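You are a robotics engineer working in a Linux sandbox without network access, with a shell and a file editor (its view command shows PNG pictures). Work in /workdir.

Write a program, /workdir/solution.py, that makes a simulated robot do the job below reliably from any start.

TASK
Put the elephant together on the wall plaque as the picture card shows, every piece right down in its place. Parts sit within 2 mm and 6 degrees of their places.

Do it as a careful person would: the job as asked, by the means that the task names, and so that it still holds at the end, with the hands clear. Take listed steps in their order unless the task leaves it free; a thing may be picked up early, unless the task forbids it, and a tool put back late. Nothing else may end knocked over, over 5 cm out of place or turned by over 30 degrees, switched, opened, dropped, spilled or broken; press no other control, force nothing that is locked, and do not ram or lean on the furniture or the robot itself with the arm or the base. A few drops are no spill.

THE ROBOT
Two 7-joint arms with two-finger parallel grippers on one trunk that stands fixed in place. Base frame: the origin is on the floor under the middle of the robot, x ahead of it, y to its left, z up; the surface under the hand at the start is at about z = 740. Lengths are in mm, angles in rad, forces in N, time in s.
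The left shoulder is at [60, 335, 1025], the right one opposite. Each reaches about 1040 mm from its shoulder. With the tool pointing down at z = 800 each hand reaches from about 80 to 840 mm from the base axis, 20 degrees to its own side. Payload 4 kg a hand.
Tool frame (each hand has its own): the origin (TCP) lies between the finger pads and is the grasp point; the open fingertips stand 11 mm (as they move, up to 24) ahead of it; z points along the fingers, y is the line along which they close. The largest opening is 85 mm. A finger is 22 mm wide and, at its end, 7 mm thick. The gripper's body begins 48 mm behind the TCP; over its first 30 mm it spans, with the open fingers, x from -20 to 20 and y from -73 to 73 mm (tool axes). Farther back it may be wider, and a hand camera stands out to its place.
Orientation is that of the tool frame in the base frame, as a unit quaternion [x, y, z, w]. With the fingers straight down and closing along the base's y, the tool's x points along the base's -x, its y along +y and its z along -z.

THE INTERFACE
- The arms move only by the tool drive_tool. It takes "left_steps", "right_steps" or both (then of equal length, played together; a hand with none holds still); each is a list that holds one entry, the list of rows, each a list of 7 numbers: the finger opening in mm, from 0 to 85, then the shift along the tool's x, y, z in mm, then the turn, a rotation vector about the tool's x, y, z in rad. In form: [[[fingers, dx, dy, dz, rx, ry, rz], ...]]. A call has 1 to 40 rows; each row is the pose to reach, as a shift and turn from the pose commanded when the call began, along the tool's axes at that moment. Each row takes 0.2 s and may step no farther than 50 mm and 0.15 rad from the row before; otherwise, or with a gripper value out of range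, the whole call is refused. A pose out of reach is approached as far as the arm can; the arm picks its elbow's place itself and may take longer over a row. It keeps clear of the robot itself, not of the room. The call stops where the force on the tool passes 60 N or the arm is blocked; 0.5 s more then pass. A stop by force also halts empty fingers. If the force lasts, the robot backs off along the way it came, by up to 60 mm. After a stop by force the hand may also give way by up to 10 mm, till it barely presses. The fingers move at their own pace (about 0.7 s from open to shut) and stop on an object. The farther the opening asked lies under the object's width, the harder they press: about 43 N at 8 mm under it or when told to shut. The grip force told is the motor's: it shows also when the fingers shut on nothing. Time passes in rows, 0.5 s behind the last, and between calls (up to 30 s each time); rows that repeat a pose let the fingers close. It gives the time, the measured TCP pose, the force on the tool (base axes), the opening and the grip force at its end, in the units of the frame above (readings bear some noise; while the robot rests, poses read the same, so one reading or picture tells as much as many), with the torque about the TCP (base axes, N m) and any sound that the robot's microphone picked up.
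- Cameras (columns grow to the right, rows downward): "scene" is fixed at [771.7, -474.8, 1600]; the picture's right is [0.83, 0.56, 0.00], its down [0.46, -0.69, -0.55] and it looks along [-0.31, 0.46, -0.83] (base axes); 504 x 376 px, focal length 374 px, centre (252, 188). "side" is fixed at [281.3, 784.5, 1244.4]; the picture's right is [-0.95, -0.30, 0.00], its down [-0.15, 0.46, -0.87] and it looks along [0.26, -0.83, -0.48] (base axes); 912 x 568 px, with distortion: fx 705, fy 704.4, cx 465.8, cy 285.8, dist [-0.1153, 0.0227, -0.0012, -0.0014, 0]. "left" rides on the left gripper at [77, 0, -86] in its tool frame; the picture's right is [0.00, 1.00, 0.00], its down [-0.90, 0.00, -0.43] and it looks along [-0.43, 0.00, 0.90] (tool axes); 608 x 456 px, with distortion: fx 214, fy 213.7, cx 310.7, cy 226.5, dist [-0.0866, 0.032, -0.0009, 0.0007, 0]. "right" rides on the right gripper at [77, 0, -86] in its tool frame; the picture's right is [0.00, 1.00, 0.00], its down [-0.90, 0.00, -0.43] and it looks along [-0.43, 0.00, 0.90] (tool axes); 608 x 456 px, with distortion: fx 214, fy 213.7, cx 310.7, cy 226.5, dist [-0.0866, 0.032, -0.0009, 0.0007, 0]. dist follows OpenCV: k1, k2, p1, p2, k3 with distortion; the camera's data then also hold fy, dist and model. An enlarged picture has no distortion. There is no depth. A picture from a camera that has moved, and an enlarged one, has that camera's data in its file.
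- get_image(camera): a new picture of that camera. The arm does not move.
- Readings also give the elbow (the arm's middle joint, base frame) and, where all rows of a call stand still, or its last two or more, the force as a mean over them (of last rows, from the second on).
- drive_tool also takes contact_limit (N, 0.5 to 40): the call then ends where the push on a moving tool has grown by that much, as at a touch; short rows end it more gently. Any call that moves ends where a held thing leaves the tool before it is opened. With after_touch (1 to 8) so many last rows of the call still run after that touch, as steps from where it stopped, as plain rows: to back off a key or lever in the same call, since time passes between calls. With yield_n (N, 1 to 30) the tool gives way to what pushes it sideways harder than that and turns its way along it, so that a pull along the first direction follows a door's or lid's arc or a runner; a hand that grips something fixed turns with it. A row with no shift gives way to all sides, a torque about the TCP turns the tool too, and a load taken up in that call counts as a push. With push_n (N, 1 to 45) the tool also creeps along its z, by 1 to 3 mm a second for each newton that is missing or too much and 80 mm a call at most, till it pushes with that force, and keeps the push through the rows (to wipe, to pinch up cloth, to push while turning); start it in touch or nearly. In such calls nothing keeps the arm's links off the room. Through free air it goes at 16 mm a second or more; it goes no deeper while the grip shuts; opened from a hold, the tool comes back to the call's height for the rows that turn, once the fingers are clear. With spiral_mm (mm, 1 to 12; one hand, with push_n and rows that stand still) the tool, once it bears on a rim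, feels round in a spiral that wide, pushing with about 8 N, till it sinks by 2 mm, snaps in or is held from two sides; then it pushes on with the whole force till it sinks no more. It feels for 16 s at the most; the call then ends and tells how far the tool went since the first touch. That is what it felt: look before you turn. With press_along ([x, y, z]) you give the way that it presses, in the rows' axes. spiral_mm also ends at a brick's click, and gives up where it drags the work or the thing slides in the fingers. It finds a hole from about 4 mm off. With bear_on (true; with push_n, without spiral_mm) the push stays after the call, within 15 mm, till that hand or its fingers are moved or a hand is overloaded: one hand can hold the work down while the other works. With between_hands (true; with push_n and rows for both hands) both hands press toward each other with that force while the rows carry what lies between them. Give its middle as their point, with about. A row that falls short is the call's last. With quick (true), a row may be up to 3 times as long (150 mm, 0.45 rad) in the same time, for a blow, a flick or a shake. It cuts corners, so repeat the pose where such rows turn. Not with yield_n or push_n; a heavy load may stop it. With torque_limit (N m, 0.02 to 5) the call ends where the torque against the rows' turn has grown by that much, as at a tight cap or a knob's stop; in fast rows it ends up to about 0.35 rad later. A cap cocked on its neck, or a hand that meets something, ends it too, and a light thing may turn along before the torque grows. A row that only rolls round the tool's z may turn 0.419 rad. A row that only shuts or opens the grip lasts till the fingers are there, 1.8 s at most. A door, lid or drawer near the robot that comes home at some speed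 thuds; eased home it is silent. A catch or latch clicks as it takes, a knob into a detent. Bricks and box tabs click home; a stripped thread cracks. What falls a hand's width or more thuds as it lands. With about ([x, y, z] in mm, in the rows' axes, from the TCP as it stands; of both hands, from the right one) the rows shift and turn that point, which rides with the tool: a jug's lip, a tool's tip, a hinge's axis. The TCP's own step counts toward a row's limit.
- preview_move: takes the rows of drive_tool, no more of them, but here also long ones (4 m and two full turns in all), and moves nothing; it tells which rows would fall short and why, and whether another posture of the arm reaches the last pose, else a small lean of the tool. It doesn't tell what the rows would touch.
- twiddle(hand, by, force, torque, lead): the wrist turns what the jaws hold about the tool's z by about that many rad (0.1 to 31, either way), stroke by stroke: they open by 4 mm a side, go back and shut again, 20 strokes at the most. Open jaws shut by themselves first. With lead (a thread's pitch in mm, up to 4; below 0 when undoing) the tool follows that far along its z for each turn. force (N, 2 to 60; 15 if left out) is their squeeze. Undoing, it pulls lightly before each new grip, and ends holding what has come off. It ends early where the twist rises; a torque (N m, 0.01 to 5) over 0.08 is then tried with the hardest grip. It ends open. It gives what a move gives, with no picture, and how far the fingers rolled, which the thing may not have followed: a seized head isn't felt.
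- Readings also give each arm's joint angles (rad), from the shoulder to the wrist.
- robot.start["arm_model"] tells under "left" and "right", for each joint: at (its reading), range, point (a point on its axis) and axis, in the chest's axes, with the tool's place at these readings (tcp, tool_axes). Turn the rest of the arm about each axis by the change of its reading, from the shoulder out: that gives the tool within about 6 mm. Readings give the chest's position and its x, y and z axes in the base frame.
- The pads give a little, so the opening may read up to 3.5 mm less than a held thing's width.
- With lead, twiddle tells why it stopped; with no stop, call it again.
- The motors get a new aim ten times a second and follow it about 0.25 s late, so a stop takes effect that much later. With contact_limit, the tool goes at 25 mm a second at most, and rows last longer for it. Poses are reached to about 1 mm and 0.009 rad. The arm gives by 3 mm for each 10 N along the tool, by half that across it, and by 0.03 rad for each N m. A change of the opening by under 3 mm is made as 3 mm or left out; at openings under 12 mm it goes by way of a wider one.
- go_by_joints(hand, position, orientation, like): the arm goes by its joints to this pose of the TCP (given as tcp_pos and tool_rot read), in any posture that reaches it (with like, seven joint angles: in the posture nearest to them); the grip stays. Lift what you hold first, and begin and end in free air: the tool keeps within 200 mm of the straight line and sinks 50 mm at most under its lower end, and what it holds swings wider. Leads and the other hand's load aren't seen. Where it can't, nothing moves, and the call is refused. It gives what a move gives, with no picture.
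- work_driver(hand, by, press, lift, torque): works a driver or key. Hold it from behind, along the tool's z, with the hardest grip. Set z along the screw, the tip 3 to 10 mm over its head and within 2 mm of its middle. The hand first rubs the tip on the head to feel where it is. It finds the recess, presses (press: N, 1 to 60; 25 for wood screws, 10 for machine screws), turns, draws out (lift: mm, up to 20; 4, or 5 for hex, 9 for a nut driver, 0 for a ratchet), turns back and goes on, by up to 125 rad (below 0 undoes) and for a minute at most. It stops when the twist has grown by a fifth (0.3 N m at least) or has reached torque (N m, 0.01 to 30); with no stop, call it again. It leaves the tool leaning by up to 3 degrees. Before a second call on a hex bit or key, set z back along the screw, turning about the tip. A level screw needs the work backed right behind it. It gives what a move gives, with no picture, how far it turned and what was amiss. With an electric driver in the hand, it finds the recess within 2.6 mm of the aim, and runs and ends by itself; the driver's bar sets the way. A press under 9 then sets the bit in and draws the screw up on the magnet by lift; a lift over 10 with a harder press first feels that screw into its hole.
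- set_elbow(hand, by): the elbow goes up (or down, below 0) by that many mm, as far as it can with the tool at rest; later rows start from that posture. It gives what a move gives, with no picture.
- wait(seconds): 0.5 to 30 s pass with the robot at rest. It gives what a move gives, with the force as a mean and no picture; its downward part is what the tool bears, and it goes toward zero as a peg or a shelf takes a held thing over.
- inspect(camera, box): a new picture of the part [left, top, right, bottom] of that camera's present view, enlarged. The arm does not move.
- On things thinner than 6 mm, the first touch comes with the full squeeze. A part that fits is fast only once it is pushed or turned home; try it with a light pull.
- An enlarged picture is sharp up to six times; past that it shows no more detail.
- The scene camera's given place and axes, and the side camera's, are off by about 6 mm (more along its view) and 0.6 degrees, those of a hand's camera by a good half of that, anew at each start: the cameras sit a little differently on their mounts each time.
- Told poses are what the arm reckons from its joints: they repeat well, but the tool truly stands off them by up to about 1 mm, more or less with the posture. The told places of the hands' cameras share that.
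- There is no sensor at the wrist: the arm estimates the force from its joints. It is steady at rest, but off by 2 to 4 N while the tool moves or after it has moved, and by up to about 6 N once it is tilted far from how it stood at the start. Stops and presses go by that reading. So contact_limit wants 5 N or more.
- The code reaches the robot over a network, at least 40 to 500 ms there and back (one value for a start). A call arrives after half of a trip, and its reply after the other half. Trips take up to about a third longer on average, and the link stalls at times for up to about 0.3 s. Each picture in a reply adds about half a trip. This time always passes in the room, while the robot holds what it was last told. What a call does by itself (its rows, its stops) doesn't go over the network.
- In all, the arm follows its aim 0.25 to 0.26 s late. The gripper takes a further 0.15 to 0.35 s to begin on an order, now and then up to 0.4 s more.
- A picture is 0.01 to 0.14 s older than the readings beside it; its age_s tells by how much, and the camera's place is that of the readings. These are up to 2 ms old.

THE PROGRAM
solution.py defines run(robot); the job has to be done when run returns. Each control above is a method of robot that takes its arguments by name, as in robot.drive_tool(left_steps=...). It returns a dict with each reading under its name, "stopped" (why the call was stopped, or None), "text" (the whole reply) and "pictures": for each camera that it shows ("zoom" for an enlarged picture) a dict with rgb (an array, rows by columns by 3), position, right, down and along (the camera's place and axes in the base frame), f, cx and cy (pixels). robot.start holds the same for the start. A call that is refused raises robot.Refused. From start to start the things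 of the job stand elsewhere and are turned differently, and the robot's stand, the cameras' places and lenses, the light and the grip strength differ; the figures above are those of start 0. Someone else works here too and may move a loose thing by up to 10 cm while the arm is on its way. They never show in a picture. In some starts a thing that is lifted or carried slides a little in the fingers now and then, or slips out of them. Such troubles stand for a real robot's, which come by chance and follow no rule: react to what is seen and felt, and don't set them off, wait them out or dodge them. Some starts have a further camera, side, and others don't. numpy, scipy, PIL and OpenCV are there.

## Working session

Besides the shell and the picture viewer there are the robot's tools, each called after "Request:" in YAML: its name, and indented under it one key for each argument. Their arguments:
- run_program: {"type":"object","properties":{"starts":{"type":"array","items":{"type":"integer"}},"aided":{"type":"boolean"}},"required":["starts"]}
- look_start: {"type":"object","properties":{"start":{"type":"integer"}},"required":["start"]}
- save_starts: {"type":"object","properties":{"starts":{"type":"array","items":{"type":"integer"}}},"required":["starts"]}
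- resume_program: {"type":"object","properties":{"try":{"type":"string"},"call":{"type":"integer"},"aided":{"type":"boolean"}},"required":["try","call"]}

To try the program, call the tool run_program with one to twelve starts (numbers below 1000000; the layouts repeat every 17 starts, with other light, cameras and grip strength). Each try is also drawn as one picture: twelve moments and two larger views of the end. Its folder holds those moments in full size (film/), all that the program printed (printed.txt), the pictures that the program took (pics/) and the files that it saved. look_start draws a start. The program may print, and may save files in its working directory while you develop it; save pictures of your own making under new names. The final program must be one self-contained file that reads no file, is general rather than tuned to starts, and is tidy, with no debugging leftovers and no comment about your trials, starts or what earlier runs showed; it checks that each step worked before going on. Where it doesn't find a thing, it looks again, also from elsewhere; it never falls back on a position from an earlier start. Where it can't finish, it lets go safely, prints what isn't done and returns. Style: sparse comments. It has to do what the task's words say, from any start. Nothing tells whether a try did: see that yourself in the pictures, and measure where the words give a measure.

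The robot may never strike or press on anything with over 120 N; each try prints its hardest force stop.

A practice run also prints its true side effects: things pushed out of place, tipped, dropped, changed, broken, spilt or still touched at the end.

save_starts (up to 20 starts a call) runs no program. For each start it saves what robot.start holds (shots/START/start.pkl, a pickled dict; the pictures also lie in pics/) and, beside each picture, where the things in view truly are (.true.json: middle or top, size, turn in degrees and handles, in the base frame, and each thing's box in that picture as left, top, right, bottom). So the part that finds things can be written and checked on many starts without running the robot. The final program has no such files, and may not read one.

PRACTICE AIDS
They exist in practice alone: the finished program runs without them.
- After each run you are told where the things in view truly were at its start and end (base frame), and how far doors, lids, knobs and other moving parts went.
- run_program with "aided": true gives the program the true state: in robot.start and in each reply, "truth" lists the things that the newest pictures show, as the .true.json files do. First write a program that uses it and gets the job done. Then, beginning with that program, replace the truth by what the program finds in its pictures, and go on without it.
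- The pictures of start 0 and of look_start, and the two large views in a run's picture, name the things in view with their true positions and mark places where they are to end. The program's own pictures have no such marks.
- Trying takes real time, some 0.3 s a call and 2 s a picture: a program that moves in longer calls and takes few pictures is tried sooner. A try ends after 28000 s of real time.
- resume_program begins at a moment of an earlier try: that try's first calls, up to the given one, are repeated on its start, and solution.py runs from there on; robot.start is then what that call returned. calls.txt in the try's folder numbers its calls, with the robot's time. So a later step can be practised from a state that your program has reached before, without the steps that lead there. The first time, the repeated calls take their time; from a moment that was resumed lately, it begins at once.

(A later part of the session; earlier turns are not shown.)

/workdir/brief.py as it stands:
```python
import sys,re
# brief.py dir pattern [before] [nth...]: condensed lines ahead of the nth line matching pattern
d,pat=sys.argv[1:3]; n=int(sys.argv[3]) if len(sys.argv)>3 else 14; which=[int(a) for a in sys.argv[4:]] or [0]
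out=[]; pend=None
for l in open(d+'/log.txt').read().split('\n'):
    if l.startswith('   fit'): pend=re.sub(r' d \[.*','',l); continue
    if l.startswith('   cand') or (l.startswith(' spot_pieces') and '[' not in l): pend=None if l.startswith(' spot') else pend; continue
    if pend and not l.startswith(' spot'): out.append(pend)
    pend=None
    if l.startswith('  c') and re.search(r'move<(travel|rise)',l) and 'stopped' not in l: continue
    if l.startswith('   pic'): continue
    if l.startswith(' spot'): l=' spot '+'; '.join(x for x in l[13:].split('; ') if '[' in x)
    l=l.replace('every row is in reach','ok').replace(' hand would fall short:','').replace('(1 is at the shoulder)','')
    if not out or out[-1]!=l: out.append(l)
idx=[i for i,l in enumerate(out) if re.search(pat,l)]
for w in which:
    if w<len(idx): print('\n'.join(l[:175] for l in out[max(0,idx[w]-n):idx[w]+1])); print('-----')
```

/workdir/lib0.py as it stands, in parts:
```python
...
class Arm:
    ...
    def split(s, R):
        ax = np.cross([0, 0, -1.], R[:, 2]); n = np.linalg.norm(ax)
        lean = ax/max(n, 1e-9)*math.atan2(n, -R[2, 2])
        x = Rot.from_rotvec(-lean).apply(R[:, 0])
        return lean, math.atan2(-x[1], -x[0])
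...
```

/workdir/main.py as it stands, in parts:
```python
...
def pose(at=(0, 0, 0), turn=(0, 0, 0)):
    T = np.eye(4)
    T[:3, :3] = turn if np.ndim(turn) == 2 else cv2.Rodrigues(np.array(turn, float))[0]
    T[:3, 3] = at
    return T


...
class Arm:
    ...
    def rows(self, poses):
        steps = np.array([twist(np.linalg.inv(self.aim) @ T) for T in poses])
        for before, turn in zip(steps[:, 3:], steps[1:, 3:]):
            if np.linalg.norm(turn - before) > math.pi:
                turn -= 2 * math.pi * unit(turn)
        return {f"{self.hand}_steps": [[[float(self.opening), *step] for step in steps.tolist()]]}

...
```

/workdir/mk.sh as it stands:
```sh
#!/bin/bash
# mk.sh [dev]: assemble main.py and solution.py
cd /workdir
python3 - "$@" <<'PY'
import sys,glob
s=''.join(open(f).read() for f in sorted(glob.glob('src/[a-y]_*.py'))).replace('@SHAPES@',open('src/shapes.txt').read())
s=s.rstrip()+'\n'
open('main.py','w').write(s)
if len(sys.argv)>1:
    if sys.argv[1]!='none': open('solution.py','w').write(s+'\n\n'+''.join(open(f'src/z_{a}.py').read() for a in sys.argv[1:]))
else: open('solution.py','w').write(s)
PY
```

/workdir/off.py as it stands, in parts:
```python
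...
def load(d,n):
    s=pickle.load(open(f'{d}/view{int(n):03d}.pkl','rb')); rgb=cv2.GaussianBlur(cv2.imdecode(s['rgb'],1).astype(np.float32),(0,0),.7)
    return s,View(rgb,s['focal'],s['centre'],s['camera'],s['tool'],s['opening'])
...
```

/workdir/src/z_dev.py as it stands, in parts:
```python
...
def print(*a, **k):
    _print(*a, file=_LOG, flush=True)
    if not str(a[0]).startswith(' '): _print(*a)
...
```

View /workdir/runs/026_start41/film.png

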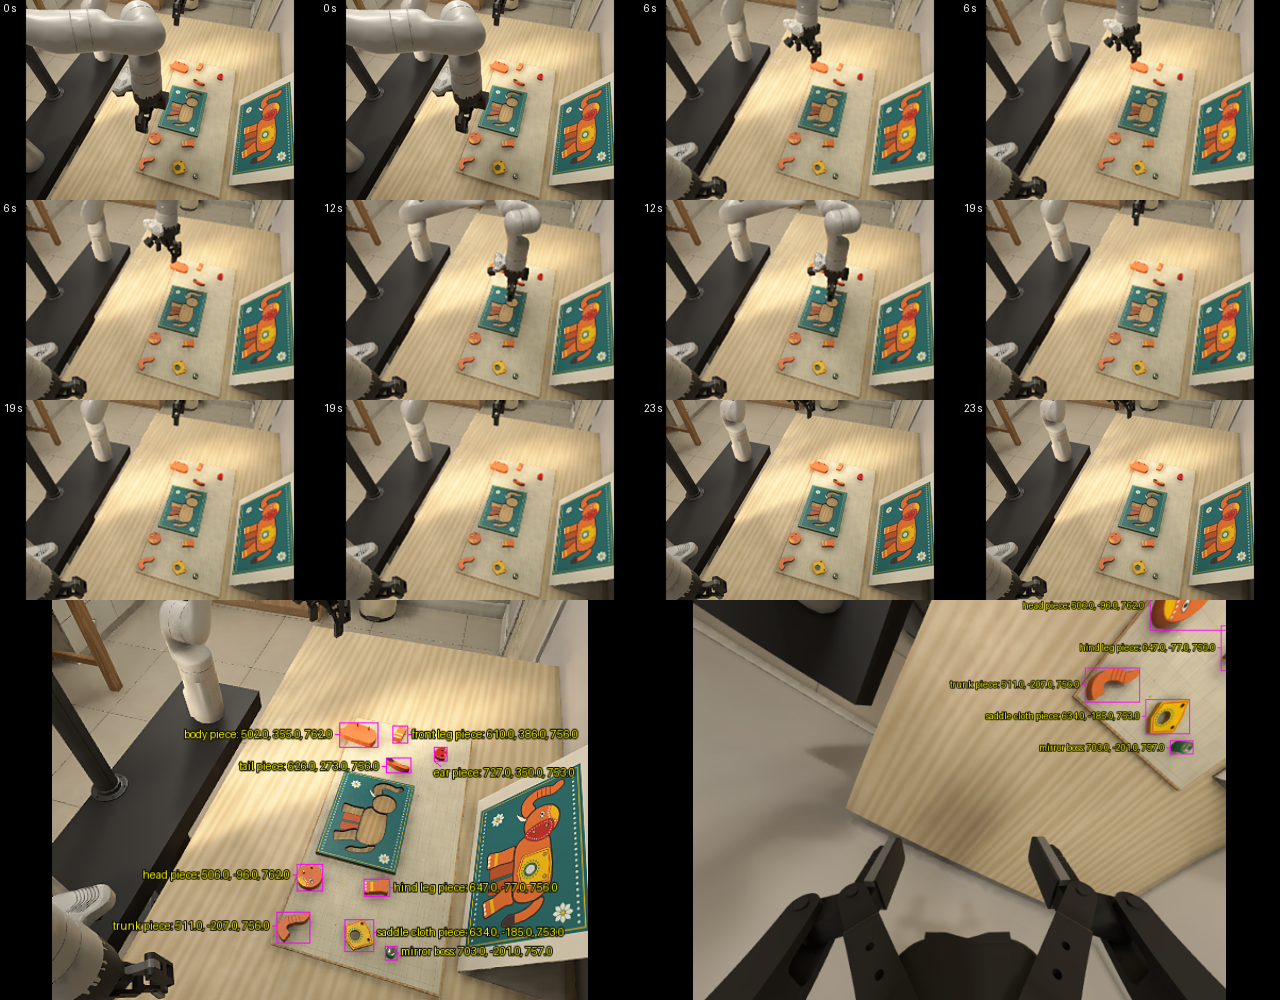

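```bash
cd /workdir && cat > src/z_q.py <<'E'
def run(robot):
    s=robot.start
    print({k:v for k,v in s.items() if k.startswith('left') and k.endswith(('angles','elbow','pos'))})
    a=Arm.__new__(Arm); a.robot,a.hand,a.reply,a.offset,a.opening,a.held=robot,'left',s,np.zeros(3),85.,None; a.aim=a.tool
    t=pose((0,-45,0))@a.tool
    print(robot.preview_move(**a.rows([t]))['text'])
    r=robot.drive_tool(**a.rows([t]*3)); print([l for l in r['text'].split('\n') if not l.startswith(('right_','chest'))])
    for k in range(2):
        r=robot.set_elbow(hand='left',by=100); print([l for l in r['text'].split('\n') if not l.startswith(('right_','chest','left_ft','left_wr','left_op','left_gr','left_mean'))])
        a.reply=r; a.aim=a.tool
        print(robot.preview_move(**a.rows([t]))['text'])
E
./mk.sh q; python3 - <<'E'
import pickle,glob,numpy as np
for n in range(34):
    s=pickle.load(open(f'/workdir/shots/{n}/start.pkl','rb'))
    if n%3==0: print(n,s['left_joint angles'],s['left_elbow'],s['right_joint angles'],s['right_elbow'])
print([j['range'] for j in s['arm_model']['left']['joints']] if 'joints' in s['arm_model']['left'] else s['arm_model']['left'])
E
```

```text
0 [-0.044, 0.337, -0.368, 1.395, 0.119, 1.433, 2.817] [196.1, 342.0, 1423.1] [-0.522, 0.593, -1.187, 1.555, 0.557, 1.372, 2.426] [256.0, -452.8, 1377.2]
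3 [0.117, 0.284, -0.457, 1.405, 0.124, 1.482, 2.571] [175.9, 322.2, 1428.9] [-0.262, 0.546, -0.86, 1.508, 0.424, 1.283, 2.498] [265.0, -392.9, 1386.9]
6 [0.003, 0.293, -0.585, 1.464, 0.161, 1.433, 2.548] [177.9, 336.0, 1429.0] [-0.412, 0.576, -1.028, 1.573, 0.51, 1.283, 2.45] [262.9, -427.9, 1381.0]
9 [-0.016, 0.349, -0.679, 1.487, 0.222, 1.382, 2.468] [200.0, 338.9, 1421.0] [-0.072, 0.321, -0.726, 1.415, 0.213, 1.484, 2.492] [188.0, -346.1, 1425.0]
12 [-0.272, 0.679, -1.073, 1.447, 0.599, 1.367, 2.314] [308.3, 408.1, 1355.9] [-0.534, 0.581, -1.072, 1.449, 0.51, 1.408, 2.592] [249.9, -452.9, 1380.1]
15 [-0.042, 0.353, -0.377, 1.445, 0.129, 1.367, 2.801] [203.0, 342.0, 1420.0] [-0.251, 0.56, -0.867, 1.497, 0.438, 1.286, 2.477] [270.9, -391.8, 1384.1]
18 [-0.07, 0.524, -0.649, 1.415, 0.319, 1.307, 2.545] [266.0, 351.0, 1391.1] [0.002, 0.33, -0.644, 1.454, 0.199, 1.422, 2.494] [193.1, -335.9, 1424.1]
21 [0.438, 0.466, 0.724, 1.522, -0.316, 1.274, -2.815] [237.1, 255.1, 1399.0] [0.042, 0.377, -0.667, 1.428, 0.232, 1.415, 2.433] [212.2, -330.1, 1417.0]
24 [-0.476, 0.607, -0.902, 1.449, 0.482, 1.316, 2.681] [266.0, 445.0, 1373.0] [-0.065, 0.335, -0.707, 1.506, 0.218, 1.381, 2.485] [194.1, -344.7, 1424.0]
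27 [-0.157, 0.377, -0.906, 1.407, 0.295, 1.496, 2.407] [207.0, 361.1, 1417.9] [-0.579, 0.691, -1.093, 1.443, 0.614, 1.375, 2.609] [275.9, -482.0, 1353.0]
30 [-0.079, 0.391, -0.482, 1.421, 0.182, 1.372, 2.731] [217.0, 347.9, 1415.0] [-0.621, 0.574, -1.264, 1.562, 0.552, 1.412, 2.457] [236.0, -467.9, 1380.8]
33 [-0.112, 0.473, -0.649, 1.391, 0.284, 1.372, 2.602] [246.0, 358.1, 1401.0] [-0.248, 0.515, -0.862, 1.41, 0.389, 1.393, 2.525] [255.0, -387.1, 1393.0]
{'at': [-0.11153, 0.47316, -0.64926, 1.39033, 0.28501, 1.37165, 2.60141], 'range': [[-3.05433, 3.05433], [-2.19911, 2.19911], [-3.05433, 3.05433], [0.03491, 2.53073], [-3.05433, 3.05433], [-2.04204, 2.04204], [-3.05433, 3.05433]], 'point': [[60.0, 330.0, -128.4], [59.4, 335.3, 0.0], [154.0, 352.4, 187.3], [246.4, 357.6, 376.3], [418.8, 247.1, 336.9], [507.8, 193.5, 316.0], [507.8, 193.3, 148.5]], 'axis': [[0.0, 0.0, -1.0], [-0.1113, 0.9938, 0.0], [0.4529, 0.0507, 0.8901], [0.4461, 0.8515, -0.2755], [0.8407, -0.5043, -0.1973], [0.5144, 0.8575, 0.0001], [0.0004, -0.0002, -1.0]], 'slides': [False, False, False, False, False, False, False], 'tcp': [507.8, 193.3, 6.5], 'tool_axes': [[-1.0, 0.0002, -0.0004], [0.0002, 1.0, -0.0002], [0.0004, -0.0002, -1.0]]}
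```

Request:
resume_program:
  try: "026_start41"
  call: 8
  aided: true

```text
start 41: the program ran to its end; ended at 17 s after 6 calls; force stops 0; side effects: none; picture: runs/027_start41/film.png
truly, at the start (base frame, mm): body piece middle [502.0, 355.0, 762.0], turned -11.0 degrees; head piece middle [506.0, -96.0, 762.0], turned 133.0 degrees; trunk piece middle [511.0, -207.0, 756.0], turned -57.0 degrees; front leg piece middle [610.0, 386.0, 756.0], turned -10.0 degrees; hind leg piece middle [647.0, -77.0, 756.0], turned -91.0 degrees; tail piece middle [626.0, 273.0, 756.0], turned -125.0 degrees; ear piece middle [727.0, 350.0, 753.0], turned 175.0 degrees; saddle cloth piece middle [634.0, -185.0, 753.0], turned -55.0 degrees; mirror boss middle [703.0, -201.0, 757.0], turned -65.0 degrees; wall plaque middle [590.0, 90.0, 754.0], turned -90.0 degrees; cream project board middle [640.0, 90.0, 744.0], turned -90.0 degrees
truly, at the end (base frame, mm): body piece middle [502.0, 355.0, 762.0], turned -11.0 degrees; head piece middle [506.0, -96.0, 762.0], turned 133.0 degrees; trunk piece middle [511.0, -207.0, 756.0], turned -57.0 degrees; front leg piece middle [610.0, 386.0, 756.0], turned -10.0 degrees; hind leg piece middle [647.0, -77.0, 756.0], turned -91.0 degrees; tail piece middle [626.0, 273.0, 756.0], turned -125.0 degrees; ear piece middle [727.0, 350.0, 753.0], turned 175.0 degrees; saddle cloth piece middle [634.0, -185.0, 753.0], turned -55.0 degrees; mirror boss middle [703.0, -201.0, 757.0], turned -65.0 degrees; wall plaque middle [590.0, 90.0, 754.0], turned -90.0 degrees; cream project board middle [640.0, 90.0, 744.0], turned -90.0 degrees; picture card middle [929.0, 14.0, 873.0], turned -91.0 degrees
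{'left_tcp_pos': [606.1, 78.7, 911.3], 'left_joint angles': [3.058, -1.199, 1.644, 1.115, 1.201, 1.665, 1.944], 'left_elbow': [449.0, 350.0, 1184.1]}
left hand would fall short: row 1 (row 1: joint 1 at its end (1 is at the shoulder); short by 45.0 mm and 0.0 rad; another posture of the arm reaches the last pose)
['t: 14.4', 'left_tcp_pos: [606.5, 78.7, 911.1]', 'left_tool_rot: [-0.085, 0.996, -0.003, -0.001]', 'left_ft_force: [1.2, 0.4, -0.6]', 'left_wrist_torque: [-0.01, 0.12, -0.07]', 'left_opening: 85.2', 'left_grip_force: 0.2', 'left_joint angles: [3.058, -1.199, 1.646, 1.114, 1.201, 1.665, 1.937]', 'left_elbow: [449.0, 350.0, 1184.1]', 'left hand out of reach, approached as far as the arm can: row 1 (row 1: joint 1 at its end (1 is at the shoulder); short by 45.0 mm and 0.0 rad)', "left joints allow a turn about the tool's z of: [1.047, -4.887]"]
['t: 15.3', 'left_tcp_pos: [606.5, 78.8, 911.4]', 'left_tool_rot: [-0.085, 0.996, -0.003, 0.0]', 'left_joint angles: [3.058, -1.197, 1.646, 1.114, 1.201, 1.665, 1.937]', 'left_elbow: [449.0, 350.0, 1184.1]', 'left hand out of reach, approached as far as the arm can: row 1']
left hand would fall short: row 1 (row 1: joint 1 at its end (1 is at the shoulder); short by 45.0 mm and 0.017 rad; another posture of the arm reaches the last pose)
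['t: 16.4', 'left_tcp_pos: [606.5, 78.8, 911.3]', 'left_tool_rot: [-0.085, 0.996, -0.003, 0.0]', 'left_joint angles: [3.058, -1.197, 1.646, 1.114, 1.201, 1.665, 1.937]', 'left_elbow: [449.0, 350.0, 1184.1]', 'left hand out of reach, approached as far as the arm can: row 1']
left hand would fall short: row 1 (row 1: joint 1 at its end (1 is at the shoulder); short by 45.0 mm and 0.017 rad; another posture of the arm reaches the last pose)
```

Request:
save_starts:
  starts: [41]

```text
shots/41: start.pkl, pics/000_scene.true.json, pics/000_right.true.json, pics/000_left.true.json, pics/000_side.true.json
```

```bash
cd /workdir && python3 - <<'E'
import pickle,glob,numpy as np
for n in list(range(34))+[41]:
    s=pickle.load(open(f'/workdir/shots/{n}/start.pkl','rb'))
    for h,sg in (('left',1),('right',-1)):
        j=np.array(s[h+'_joint angles'])
        if abs(j[0])>.7 or j[1]<0 or j[2]>0 or j[6]<0 or n==41: print(n,h,j,s[h+'_elbow'],s[h+'_tcp_pos'],s[h+'_tool_rot'])
s=pickle.load(open(f'/workdir/shots/33/start.pkl','rb')); print(s['arm_model']['right'])
E
grep -h -o 'j567 \[[^]]*\]' runs/023_start21/log.txt | head -8; grep -h 'would fall short' runs/02[3456]_*/log.txt | cut -c1-150 | sed -E 's/row[s]? [0-9]+//g; s/[0-9.]+ (mm|rad)//g' | sort | uniq -c
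```

```text
21 left [ 0.438  0.466  0.724  1.522 -0.316  1.274 -2.815] [237.1, 255.1, 1399.0] [523.6, 345.0, 995.7] [0.0, 1.0, 0.0, 0.0]
23 right [-0.771  0.545 -1.428  1.477  0.539  1.576  2.512] [205.1, -486.0, 1388.0] [456.0, -295.8, 1083.7] [0.0, 1.0, 0.0, 0.001]
29 right [-0.745  0.648 -1.478  1.574  0.648  1.511  2.388] [236.0, -507.1, 1363.9] [461.4, -287.8, 1040.1] [0.0, 1.0, 0.0, 0.001]
41 left [ 2.377 -0.663  1.609  1.405  0.667  1.677  2.468] [251.1, 497.0, 1360.1] [492.4, 298.5, 1088.3] [-0.001, 1.0, 0.0, 0.001]
41 right [-0.063  0.536 -0.709  1.309  0.344  1.417  2.515] [271.0, -350.2, 1389.0] [518.4, -162.2, 1032.9] [0.0, 1.0, 0.0, 0.0]
{'at': [-0.24819, 0.51487, -0.86202, 1.41023, 0.38956, 1.39312, 2.52514], 'range': [[-3.05433, 3.05433], [-2.19911, 2.19911], [-3.05433, 3.05433], [0.03491, 2.53073], [-3.05433, 3.05433], [-2.04204, 2.04204], [-3.05433, 3.05433]], 'point': [[60.0, -330.0, -128.4], [58.7, -335.2, 0.0], [157.5, -366.8, 183.1], [254.9, -387.2, 368.6], [419.1, -263.4, 334.0], [504.0, -203.0, 315.3], [503.8, -202.9, 147.8]], 'axis': [[0.0, 0.0, 1.0], [0.2457, 0.9693, 0.0], [-0.4773, 0.121, -0.8704], [-0.4806, 0.7933, 0.3738], [-0.8025, -0.5697, 0.1772], [-0.5788, 0.8155, 0.0], [0.0004, 0.0003, 1.0]], 'slides': [False, False, False, False, False, False, False], 'tcp': [503.8, -202.9, 5.8], 'tool_axes': [[-1.0, -0.0009, 0.0004], [-0.0009, 1.0, -0.0003], [-0.0004, -0.0003, -1.0]]}
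j567 [0.  1.2 2.4]
j567 [-0.   1.2 -0.5]
j567 [0.2 1.3 1.6]
j567 [0.4 1.2 2.4]
j567 [0.4 1.3 2.2]
j567 [-0.   0.9  0.9]
j567 [-0.1  1.1 -0.5]
j567 [-0.2  0.8 -0.4]
      2    preview left hand would fall short: , 4 (: the arm would meet the other arm; short by  and ; no clear posture reaches th
      1    preview left hand would fall short: , 4 (: the arm would meet the other arm; short by  and ; no clear posture reaches the
      2    preview right hand would fall short: , 3 (: the arm would meet the other arm; short by  and ; another posture of the arm
      2    preview right hand would fall short: , 3 (: the arm would meet the other arm; short by  and ; another posture of the arm 
      2    preview right hand would fall short: , 3 (: the arm would meet the other arm; short by  and ; no clear posture reaches t
      2    preview right hand would fall short: , 3 (: the arm would meet the other arm; short by  and ; no clear posture reaches th
```

Request:
save_starts:
  starts: [52,53,54,55,56,57,58,59,60,61,62,63,64,65,66,67,68,69,70,71]

```text
shots/52: start.pkl, pics/000_scene.true.json, pics/000_right.true.json, pics/000_left.true.json, pics/000_side.true.json
shots/53: start.pkl, pics/000_scene.true.json, pics/000_right.true.json, pics/000_left.true.json, pics/000_side.true.json
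shots/54: start.pkl, pics/000_scene.true.json, pics/000_right.true.json, pics/000_left.true.json, pics/000_side.true.json
shots/55: start.pkl, pics/000_scene.true.json, pics/000_right.true.json, pics/000_left.true.json, pics/000_side.true.json
shots/56: start.pkl, pics/000_scene.true.json, pics/000_right.true.json, pics/000_left.true.json, pics/000_side.true.json
shots/57: start.pkl, pics/000_scene.true.json, pics/000_right.true.json, pics/000_left.true.json, pics/000_side.true.json
shots/58: start.pkl, pics/000_scene.true.json, pics/000_right.true.json, pics/000_left.true.json, pics/000_side.true.json
shots/59: start.pkl, pics/000_scene.true.json, pics/000_right.true.json, pics/000_left.true.json, pics/000_side.true.json
shots/60: start.pkl, pics/000_scene.true.json, pics/000_right.true.json, pics/000_left.true.json, pics/000_side.true.json
shots/61: start.pkl, pics/000_scene.true.json, pics/000_right.true.json, pics/000_left.true.json, pics/000_side.true.json
shots/62: start.pkl, pics/000_scene.true.json, pics/000_right.true.json, pics/000_left.true.json, pics/000_side.true.json
shots/63: start.pkl, pics/000_scene.true.json, pics/000_right.true.json, pics/000_left.true.json, pics/000_side.true.json
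shots/64: start.pkl, pics/000_scene.true.json, pics/000_right.true.json, pics/000_left.true.json, pics/000_side.true.json
shots/65: start.pkl, pics/000_scene.true.json, pics/000_right.true.json, pics/000_left.true.json, pics/000_side.true.json
shots/66: start.pkl, pics/000_scene.true.json, pics/000_right.true.json, pics/000_left.true.json, pics/000_side.true.json
shots/67: start.pkl, pics/000_scene.true.json, pics/000_right.true.json, pics/000_left.true.json, pics/000_side.true.json
shots/68: start.pkl, pics/000_scene.true.json, pics/000_right.true.json, pics/000_left.true.json, pics/000_side.true.json
shots/69: start.pkl, pics/000_scene.true.json, pics/000_right.true.json, pics/000_left.true.json, pics/000_side.true.json
shots/70: start.pkl, pics/000_scene.true.json, pics/000_right.true.json, pics/000_left.true.json, pics/000_side.true.json
shots/71: start.pkl, pics/000_scene.true.json, pics/000_right.true.json, pics/000_left.true.json, pics/000_side.true.json
```

Request:
save_starts:
  starts: [72,73,74,75,76,77,78,79,80,81,82,83,84,85,86,87,88,89,90,91]

```text
shots/72: start.pkl, pics/000_scene.true.json, pics/000_right.true.json, pics/000_left.true.json, pics/000_side.true.json
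shots/73: start.pkl, pics/000_scene.true.json, pics/000_right.true.json, pics/000_left.true.json, pics/000_side.true.json
shots/74: start.pkl, pics/000_scene.true.json, pics/000_right.true.json, pics/000_left.true.json, pics/000_side.true.json
shots/75: start.pkl, pics/000_scene.true.json, pics/000_right.true.json, pics/000_left.true.json, pics/000_side.true.json
shots/76: start.pkl, pics/000_scene.true.json, pics/000_right.true.json, pics/000_left.true.json, pics/000_side.true.json
shots/77: start.pkl, pics/000_scene.true.json, pics/000_right.true.json, pics/000_left.true.json, pics/000_side.true.json
shots/78: start.pkl, pics/000_scene.true.json, pics/000_right.true.json, pics/000_left.true.json, pics/000_side.true.json
shots/79: start.pkl, pics/000_scene.true.json, pics/000_right.true.json, pics/000_left.true.json, pics/000_side.true.json
shots/80: start.pkl, pics/000_scene.true.json, pics/000_right.true.json, pics/000_left.true.json, pics/000_side.true.json
shots/81: start.pkl, pics/000_scene.true.json, pics/000_right.true.json, pics/000_left.true.json, pics/000_side.true.json
shots/82: start.pkl, pics/000_scene.true.json, pics/000_right.true.json, pics/000_left.true.json, pics/000_side.true.json
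shots/83: start.pkl, pics/000_scene.true.json, pics/000_right.true.json, pics/000_left.true.json, pics/000_side.true.json
shots/84: start.pkl, pics/000_scene.true.json, pics/000_right.true.json, pics/000_left.true.json, pics/000_side.true.json
shots/85: start.pkl, pics/000_scene.true.json, pics/000_right.true.json, pics/000_left.true.json, pics/000_side.true.json
shots/86: start.pkl, pics/000_scene.true.json, pics/000_right.true.json, pics/000_left.true.json, pics/000_side.true.json
shots/87: start.pkl, pics/000_scene.true.json, pics/000_right.true.json, pics/000_left.true.json, pics/000_side.true.json
shots/88: start.pkl, pics/000_scene.true.json, pics/000_right.true.json, pics/000_left.true.json, pics/000_side.true.json
shots/89: start.pkl, pics/000_scene.true.json, pics/000_right.true.json, pics/000_left.true.json, pics/000_side.true.json
shots/90: start.pkl, pics/000_scene.true.json, pics/000_right.true.json, pics/000_left.true.json, pics/000_side.true.json
shots/91: start.pkl, pics/000_scene.true.json, pics/000_right.true.json, pics/000_left.true.json, pics/000_side.true.json
```

Request:
save_starts:
  starts: [92,93,94,95,96,97,98,99,100,101,102,103,104,105,106,107,108,109,110,111]

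```text
shots/92: start.pkl, pics/000_scene.true.json, pics/000_right.true.json, pics/000_left.true.json, pics/000_side.true.json
shots/93: start.pkl, pics/000_scene.true.json, pics/000_right.true.json, pics/000_left.true.json, pics/000_side.true.json
shots/94: start.pkl, pics/000_scene.true.json, pics/000_right.true.json, pics/000_left.true.json, pics/000_side.true.json
shots/95: start.pkl, pics/000_scene.true.json, pics/000_right.true.json, pics/000_left.true.json, pics/000_side.true.json
shots/96: start.pkl, pics/000_scene.true.json, pics/000_right.true.json, pics/000_left.true.json, pics/000_side.true.json
shots/97: start.pkl, pics/000_scene.true.json, pics/000_right.true.json, pics/000_left.true.json, pics/000_side.true.json
shots/98: start.pkl, pics/000_scene.true.json, pics/000_right.true.json, pics/000_left.true.json, pics/000_side.true.json
shots/99: start.pkl, pics/000_scene.true.json, pics/000_right.true.json, pics/000_left.true.json, pics/000_side.true.json
shots/100: start.pkl, pics/000_scene.true.json, pics/000_right.true.json, pics/000_left.true.json, pics/000_side.true.json
shots/101: start.pkl, pics/000_scene.true.json, pics/000_right.true.json, pics/000_left.true.json, pics/000_side.true.json
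shots/102: start.pkl, pics/000_scene.true.json, pics/000_right.true.json, pics/000_left.true.json, pics/000_side.true.json
shots/103: start.pkl, pics/000_scene.true.json, pics/000_right.true.json, pics/000_left.true.json, pics/000_side.true.json
shots/104: start.pkl, pics/000_scene.true.json, pics/000_right.true.json, pics/000_left.true.json, pics/000_side.true.json
shots/105: start.pkl, pics/000_scene.true.json, pics/000_right.true.json, pics/000_left.true.json, pics/000_side.true.json
shots/106: start.pkl, pics/000_scene.true.json, pics/000_right.true.json, pics/000_left.true.json, pics/000_side.true.json
shots/107: start.pkl, pics/000_scene.true.json, pics/000_right.true.json, pics/000_left.true.json, pics/000_side.true.json
shots/108: start.pkl, pics/000_scene.true.json, pics/000_right.true.json, pics/000_left.true.json, pics/000_side.true.json
shots/109: start.pkl, pics/000_scene.true.json, pics/000_right.true.json, pics/000_left.true.json, pics/000_side.true.json
shots/110: start.pkl, pics/000_scene.true.json, pics/000_right.true.json, pics/000_left.true.json, pics/000_side.true.json
shots/111: start.pkl, pics/000_scene.true.json, pics/000_right.true.json, pics/000_left.true.json, pics/000_side.true.json
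```

```bash
cd /workdir && cat > post.py <<'E'
import pickle,glob,numpy as np,os
P=[];ch=[]
for n in sorted(int(x) for x in os.listdir('shots')):
    s=pickle.load(open(f'/workdir/shots/{n}/start.pkl','rb')); ch.append(list(s['chest position'])+list(np.ravel(s['chest axes'])[[1,2,5]]))
    for h,sg in (('left',1),('right',-1)):
        j=np.array(s[h+'_joint angles']); P.append(np.multiply(s[h+'_tcp_pos'],(1,sg,1)))
        if abs(j[0])>.85 or j[1]<0 or j[2]>0 or j[6]<0 or j[5]<1: print(n,h,j,s[h+'_elbow'],s[h+'_tcp_pos'])
print(np.min(P,0),np.max(P,0),len(P)); print(np.min(ch,0),np.max(ch,0))
E
python3 post.py; python3 brief.py runs/026_start46 'meet the other' 5 0 2 | cut -c1-150
```

```text
21 left [ 0.438  0.466  0.724  1.522 -0.316  1.274 -2.815] [237.1, 255.1, 1399.0] [523.6, 345.0, 995.7]
41 left [ 2.377 -0.663  1.609  1.405  0.667  1.677  2.468] [251.1, 497.0, 1360.1] [492.4, 298.5, 1088.3]
72 left [ 2.356 -0.838  1.421  1.66   0.827  1.623  2.189] [286.1, 541.1, 1311.0] [464.0, 282.8, 1022.0]
[404.7  91.3 984.6] [ 550.5  351.6 1094. ] 190
[-2.0000e-01 -2.0000e-01  1.0245e+03  0.0000e+00  0.0000e+00  0.0000e+00] [3.0000e-01 3.0000e-01 1.0251e+03 4.0000e-04 0.0000e+00 0.0000e+00]
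  c253 t531.0 left lower<insert n6 [7.0] at [666.8  21.7 795.6] miss [ 0.3 -0.1  3.5] [-0.2 -0.1 -0. ] w5.3 j567 [-0.1  1.4 -2.1] o37/45.9 F[-1.1, 2.6
  c254 t533.2 left set_fingers<let_go n3  at [666.7  21.7 795.6] miss [-0.1  0.   0. ] [-0.  0.  0.] w5.3 j567 [-0.1  1.4 -2.1] o52/52.9 F[0.5, 1.8, -
   fit324 best_fit plaque pics [88] share 0.86 -> [641.  -10.1 759.7] yaw -89.9 tilt 0.0
   fit334 resting_pose ear pics [88, 89] share 0.89 -> [668.4  23.6 771.2] yaw -90.6 tilt 0.0
 seat_in ear seated True rel [ 0.12  0.77 -0.01] [ 0.02  0.15 -0.68] cpu 0.3
   preview right row 2, 3 (row 2: the arm would meet the other arm; short by 118.0 mm and 0.297 rad; no clear posture reaches the last pose from here;
-----
   fit324 best_fit plaque pics [88] share 0.86 -> [641.  -10.1 759.7] yaw -89.9 tilt 0.0
   fit334 resting_pose ear pics [88, 89] share 0.89 -> [668.4  23.6 771.2] yaw -90.6 tilt 0.0
 seat_in ear seated True rel [ 0.12  0.77 -0.01] [ 0.02  0.15 -0.68] cpu 0.3
   preview right row 2, 3 (row 2: the arm would meet the other arm; short by 118.0 mm and 0.297 rad; no clear posture reaches the last pose from here;
   preview right row 2, 3 (row 2: the arm would meet the other arm; short by 101.0 mm and 0.209 rad; another posture of the arm reaches the last pose)
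   preview right row 2, 3 (row 2: the arm would meet the other arm; short by 55.0 mm and 0.105 rad; another posture of the arm reaches the last pose)
-----
```

```bash
cd /workdir && cat mk.sh && wc -l src/*.py && cat src/d_arm.py
```

```text
#!/bin/bash
# mk.sh [dev]: assemble main.py and solution.py
cd /workdir
python3 - "$@" <<'PY'
import sys,glob
s=''.join(open(f).read() for f in sorted(glob.glob('src/[a-y]_*.py'))).replace('@SHAPES@',open('src/shapes.txt').read())
s=s.rstrip()+'\n'
open('main.py','w').write(s)
if len(sys.argv)>1:
    if sys.argv[1]!='none': open('solution.py','w').write(s+'\n\n'+''.join(open(f'src/z_{a}.py').read() for a in sys.argv[1:]))
else: open('solution.py','w').write(s)
PY
  153 src/a_head.py
  215 src/b_models.py
  263 src/c_vision.py
  204 src/d_arm.py
  747 src/e_job.py
   89 src/z_dev.py
   36 src/z_drop.py
   39 src/z_drop2.py
   20 src/z_exp.py
   11 src/z_q.py
   14 src/z_unc.py
 1791 total
# ---------------------------------------------------------------- the arms

class Setback(Exception):
    """A step did not work out; the piece has to be looked for again."""


class Arm:
    def __init__(self, robot, hand):
        self.robot, self.hand, self.reply = robot, hand, robot.start
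        self.side = 1 if hand == "left" else -1
        self.shoulder = np.add(robot.start["chest position"], (60, 335 * self.side, 0))
        lens = robot.start["pictures"][hand]
        self.lens = np.array([[lens["f"], 0, lens["cx"]], [0, lens["f"], lens["cy"]], [0, 0, 1]])
        self.distortion = np.array(lens.get("dist", np.zeros(5)), float)
        self.picture_size = np.array(lens["rgb"].shape[1::-1], float)
        self.mount = pose(CAMERA_AXES.T @ CAMERA_AT)
        self.offset = np.zeros(3)
        self.opening = 85.0
        self.held = self.grip = self.width = None
        self.aim, self.cramped = self.tool, False

    def reading(self, name):
        return self.reply[f"{self.hand}_{name}"]

    @property
    def tool(self):
        return pose(self.offset + self.reading("tcp_pos"),
                    Rotation.from_quat(self.reading("tool_rot")).as_matrix())

    def wrist(self, T):
        return T[:3, 3] - WRIST_LENGTH * T[:3, 2] - self.shoulder

    def bearing(self, T):
        x, y, _ = self.wrist(T)
        return math.atan2(y, x)

    def winding(self, T, middle=math.pi - 0.27):
        """How far the last joint is turned from the stop at which the camera faces the robot."""
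        turn = self.side * (yaw_and_lean(T)[0] - self.bearing(T))
        return middle + math.remainder(turn - middle, 2 * math.pi)

    def reaches(self, T):
        wrist = self.wrist(T)
        span = np.linalg.norm(wrist)
        if not 320 < span < WRIST_REACH:
            return False
        droop = math.acos((span ** 2 + 314 ** 2 - 421 ** 2) / (2 * span * 314))
        hinge = unit(np.cross(UP, wrist))
        forearm = pose(turn=droop * hinge)[:3, :3] @ wrist / span
        # A hand that is not bent down from the forearm would make the wrist flip over.
        return (forearm @ T[:3, 2] > -0.3 and np.cross(hinge, forearm) @ T[:3, 2] > 0.2
                and 0.25 < self.winding(T) < 2 * math.pi - 0.75)

    def path(self, waypoints, step, turn):
        """Poses through the waypoints that turn the wrist the way round that it can go."""
        def state(T, winding):
            return np.r_[T[:3, 3], self.bearing(T) + self.side * winding, yaw_and_lean(T)[1]]

        last = state(self.tool, self.winding(self.tool, math.pi - self.reading("joint angles")[6]))
        poses = []
        for T in waypoints:
            change = state(T, self.winding(T)) - last
            count = max(np.linalg.norm(change[:3]) / step, np.linalg.norm(change[3:]) / turn)
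            for share in np.linspace(0, 1, int(count) + 2)[1:]:
                between = last + share * change
                poses.append(tool_pose(between[:3], between[3], between[4:]))
            last = last + change
        return poses

    def rows(self, poses):
        steps = np.array([twist(np.linalg.inv(self.aim) @ T) for T in poses])
        for before, turn in zip(steps[:, 3:], steps[1:, 3:]):
            if np.linalg.norm(turn - before) > math.pi:
                turn -= 2 * math.pi * unit(turn)
        return {f"{self.hand}_steps": [[[float(self.opening), *step] for step in steps.tolist()]]}

    def drive(self, poses, **options):
        """Run through the poses; True if the last one is reached."""
        self.reply = self.robot.drive_tool(**self.rows(poses), **options)
        miss = twist(np.linalg.inv(poses[-1]) @ self.tool)
        reached = np.linalg.norm(miss[:3]) < 2.5 and np.linalg.norm(miss[3:]) < 0.025
        free = reached and not self.reply["stopped"]
        self.aim = poses[-1] @ pose(0.3 * miss[:3], 0.3 * miss[3:]) if free else self.tool
        if self.held:
            self.held.pose = self.tool @ self.grip
            if self.reading("opening") < self.opening + 1.5:
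                self.held = None
                raise Setback("it slipped out of the fingers")
        return reached

    def move(self, *waypoints, step=40.0):
        for _ in range(3):
            poses = self.path(waypoints, step, 0.12) + [waypoints[-1]] * SETTLING_ROWS
            for first in range(0, len(poses), 24):
                reached = self.drive(poses[first:first + 24])
                if self.reply["stopped"]:
                    raise Setback("the arm was stopped on its way")
            if reached:
                return
            waypoints = waypoints[-1:]
        self.cramped = True
        raise Setback("the arm fell short")

    def uncramp(self):
        """Go back to the posture of the start, by the joints."""
        with contextlib.suppress(Setback):
            self.move(lifted(self.tool, 120))
        position, orientation, joints = (list(self.robot.start[f"{self.hand}_{name}"])
                                         for name in ("tcp_pos", "tool_rot", "joint angles"))
        self.reply = self.robot.go_by_joints(hand=self.hand, position=position,
                                             orientation=orientation, like=joints)
        self.aim, self.cramped = self.tool, False

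    def lower(self, *waypoints, force=7.0):
        """Go on till the end or a touch; gives the way that is left."""
        self.drive(self.path(waypoints, 3.5, 0.12)[:40], contact_limit=force)
        return np.linalg.norm(waypoints[-1][:3, 3] - self.tool[:3, 3])

    def press(self, force):
        """Push straight down, circling a little so that nothing jams."""
        sway = [pose((x, y, 0)) @ self.tool for x, y in circle((0, 0), 0.8, 8)]
        self.drive([self.tool] * 2 + sway + [self.tool] * 2, push_n=force,
                   press_along=list(map(float, -self.tool[2, :3])))

    def set_fingers(self, opening, rows=3):
        self.opening = float(np.clip(opening, 0, 85))
        self.drive([self.aim] * rows)

    def can_follow(self, waypoints):
        poses = self.path(waypoints, 250.0, 0.8)[:40]
        return "fall short" not in self.robot.preview_move(**self.rows(poses))["text"]

    def look(self, region=None, margin=12.0):
        """A picture enlarged to some points with a margin in mm, or else the whole view."""
        size, middle = self.picture_size, self.picture_size / 2
        if region is not None:
            camera = self.tool @ pose(turn=CAMERA_AXES) @ self.mount
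            seen = apply(np.linalg.inv(camera), region)
            seen[:, 2] = np.maximum(seen[:, 2], np.abs(seen[:, :2]).max(1) / 1.5)
            pixels, _ = cv2.projectPoints(seen, 0 * UP, 0 * UP, self.lens, self.distortion)
            border = margin * self.lens[0, 0] / seen[:, 2].mean()
            low = np.maximum(pixels.min((0, 1)) - border, 0)
            high = np.minimum(pixels.max((0, 1)) + border, size)
            size = size * np.clip(((high - low) / size).max(), 0.2, 1)
            middle = np.clip((low + high) / 2, size / 2, self.picture_size - size / 2)
        box = [int(v) for v in np.r_[middle - size / 2, middle + size / 2]]
        shot = self.robot.inspect(camera=self.hand, box=box)["pictures"]["zoom"]
        axes = Rotation.from_matrix(np.transpose([shot["right"], shot["down"], shot["along"]]))
        camera = pose(self.tool[:3, 3], axes.as_matrix()) @ self.mount
        rgb = cv2.GaussianBlur(np.asarray(shot["rgb"], np.float32), (0, 0), 0.7)
        return View(rgb, shot["f"], (shot["cx"] - 0.5, shot["cy"] - 0.5), camera, self.tool,
                    self.reading("opening"))


class Relief:
    """Heights of the table, the card, the board and some things on it, grown by 2 mm."""
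    CORNER = np.array([-550.0, -400.0])

    def __init__(self, board, things, card_span):
        self.to_board = np.linalg.inv(board)
        self.heights = np.full((800, 1100), BOARD_Z - BOARD_THICKNESS, np.float32)
        sides = [BOARD_X, BOARD_Y]
        self.add(board, RECTANGLE * np.ptp(sides, 1) + np.mean(sides, 1), BOARD_Z)
        for thing in things:
            if tilt(thing.pose) < 0.7:
                self.add(thing.pose, thing.outline, thing.height)
                for peg in thing.pegs:
                    self.add(thing.pose, peg, thing.height + PEG_HEIGHT)
            else:
                cloud = apply(self.to_board @ thing.pose, thing.points)
                hull = cv2.convexHull(cloud[:, :2].astype(np.float32))[:, 0]
                self.add(board, hull, cloud[:, 2].max())
        self.top = self.heights.max()
        y, x = np.ogrid[:800, :1100]
        beside_card = (x + self.CORNER[0] < card_span[0]) | (x + self.CORNER[0] > card_span[1])
        behind = y + self.CORNER[1] - CARD_FOOT - 80 * beside_card
        card = BOARD_Z - BOARD_THICKNESS + CARD_SLOPE * behind
        self.heights = grow(np.maximum(self.heights, card.astype(np.float32)), 2)

    def add(self, T, polygon, z):
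        face = apply(self.to_board @ T, at_height(polygon, z))
        layer = np.full_like(self.heights, -1e3)
        fill(layer, face[:, :2] - self.CORNER, float(face[:, 2].max()))
        np.maximum(self.heights, layer, out=self.heights)

    def gaps(self, cloud):
        cloud = apply(self.to_board, cloud)
        return cloud[:, 2] - lookup(self.heights, cloud[:, :2] - self.CORNER)

    def clearance(self, T, cloud):
        return self.gaps(apply(T, cloud)).min()

    def hides(self, cloud, eye):
        rays = unit(eye - cloud)
        return np.any([self.gaps(cloud + way * rays) < -2 for way in (1, 4, 8, 13, 20, 30)], 0)

    def support(self, point):
        """The height on which a piece would lie there; None off the working area."""
        x, y, _ = apply(self.to_board, point)
        if abs(x) < 520 and -300 < y < CARD_FOOT + 35:
            return point[2] - np.median(self.gaps(patch(point, 8)))
        return None
```

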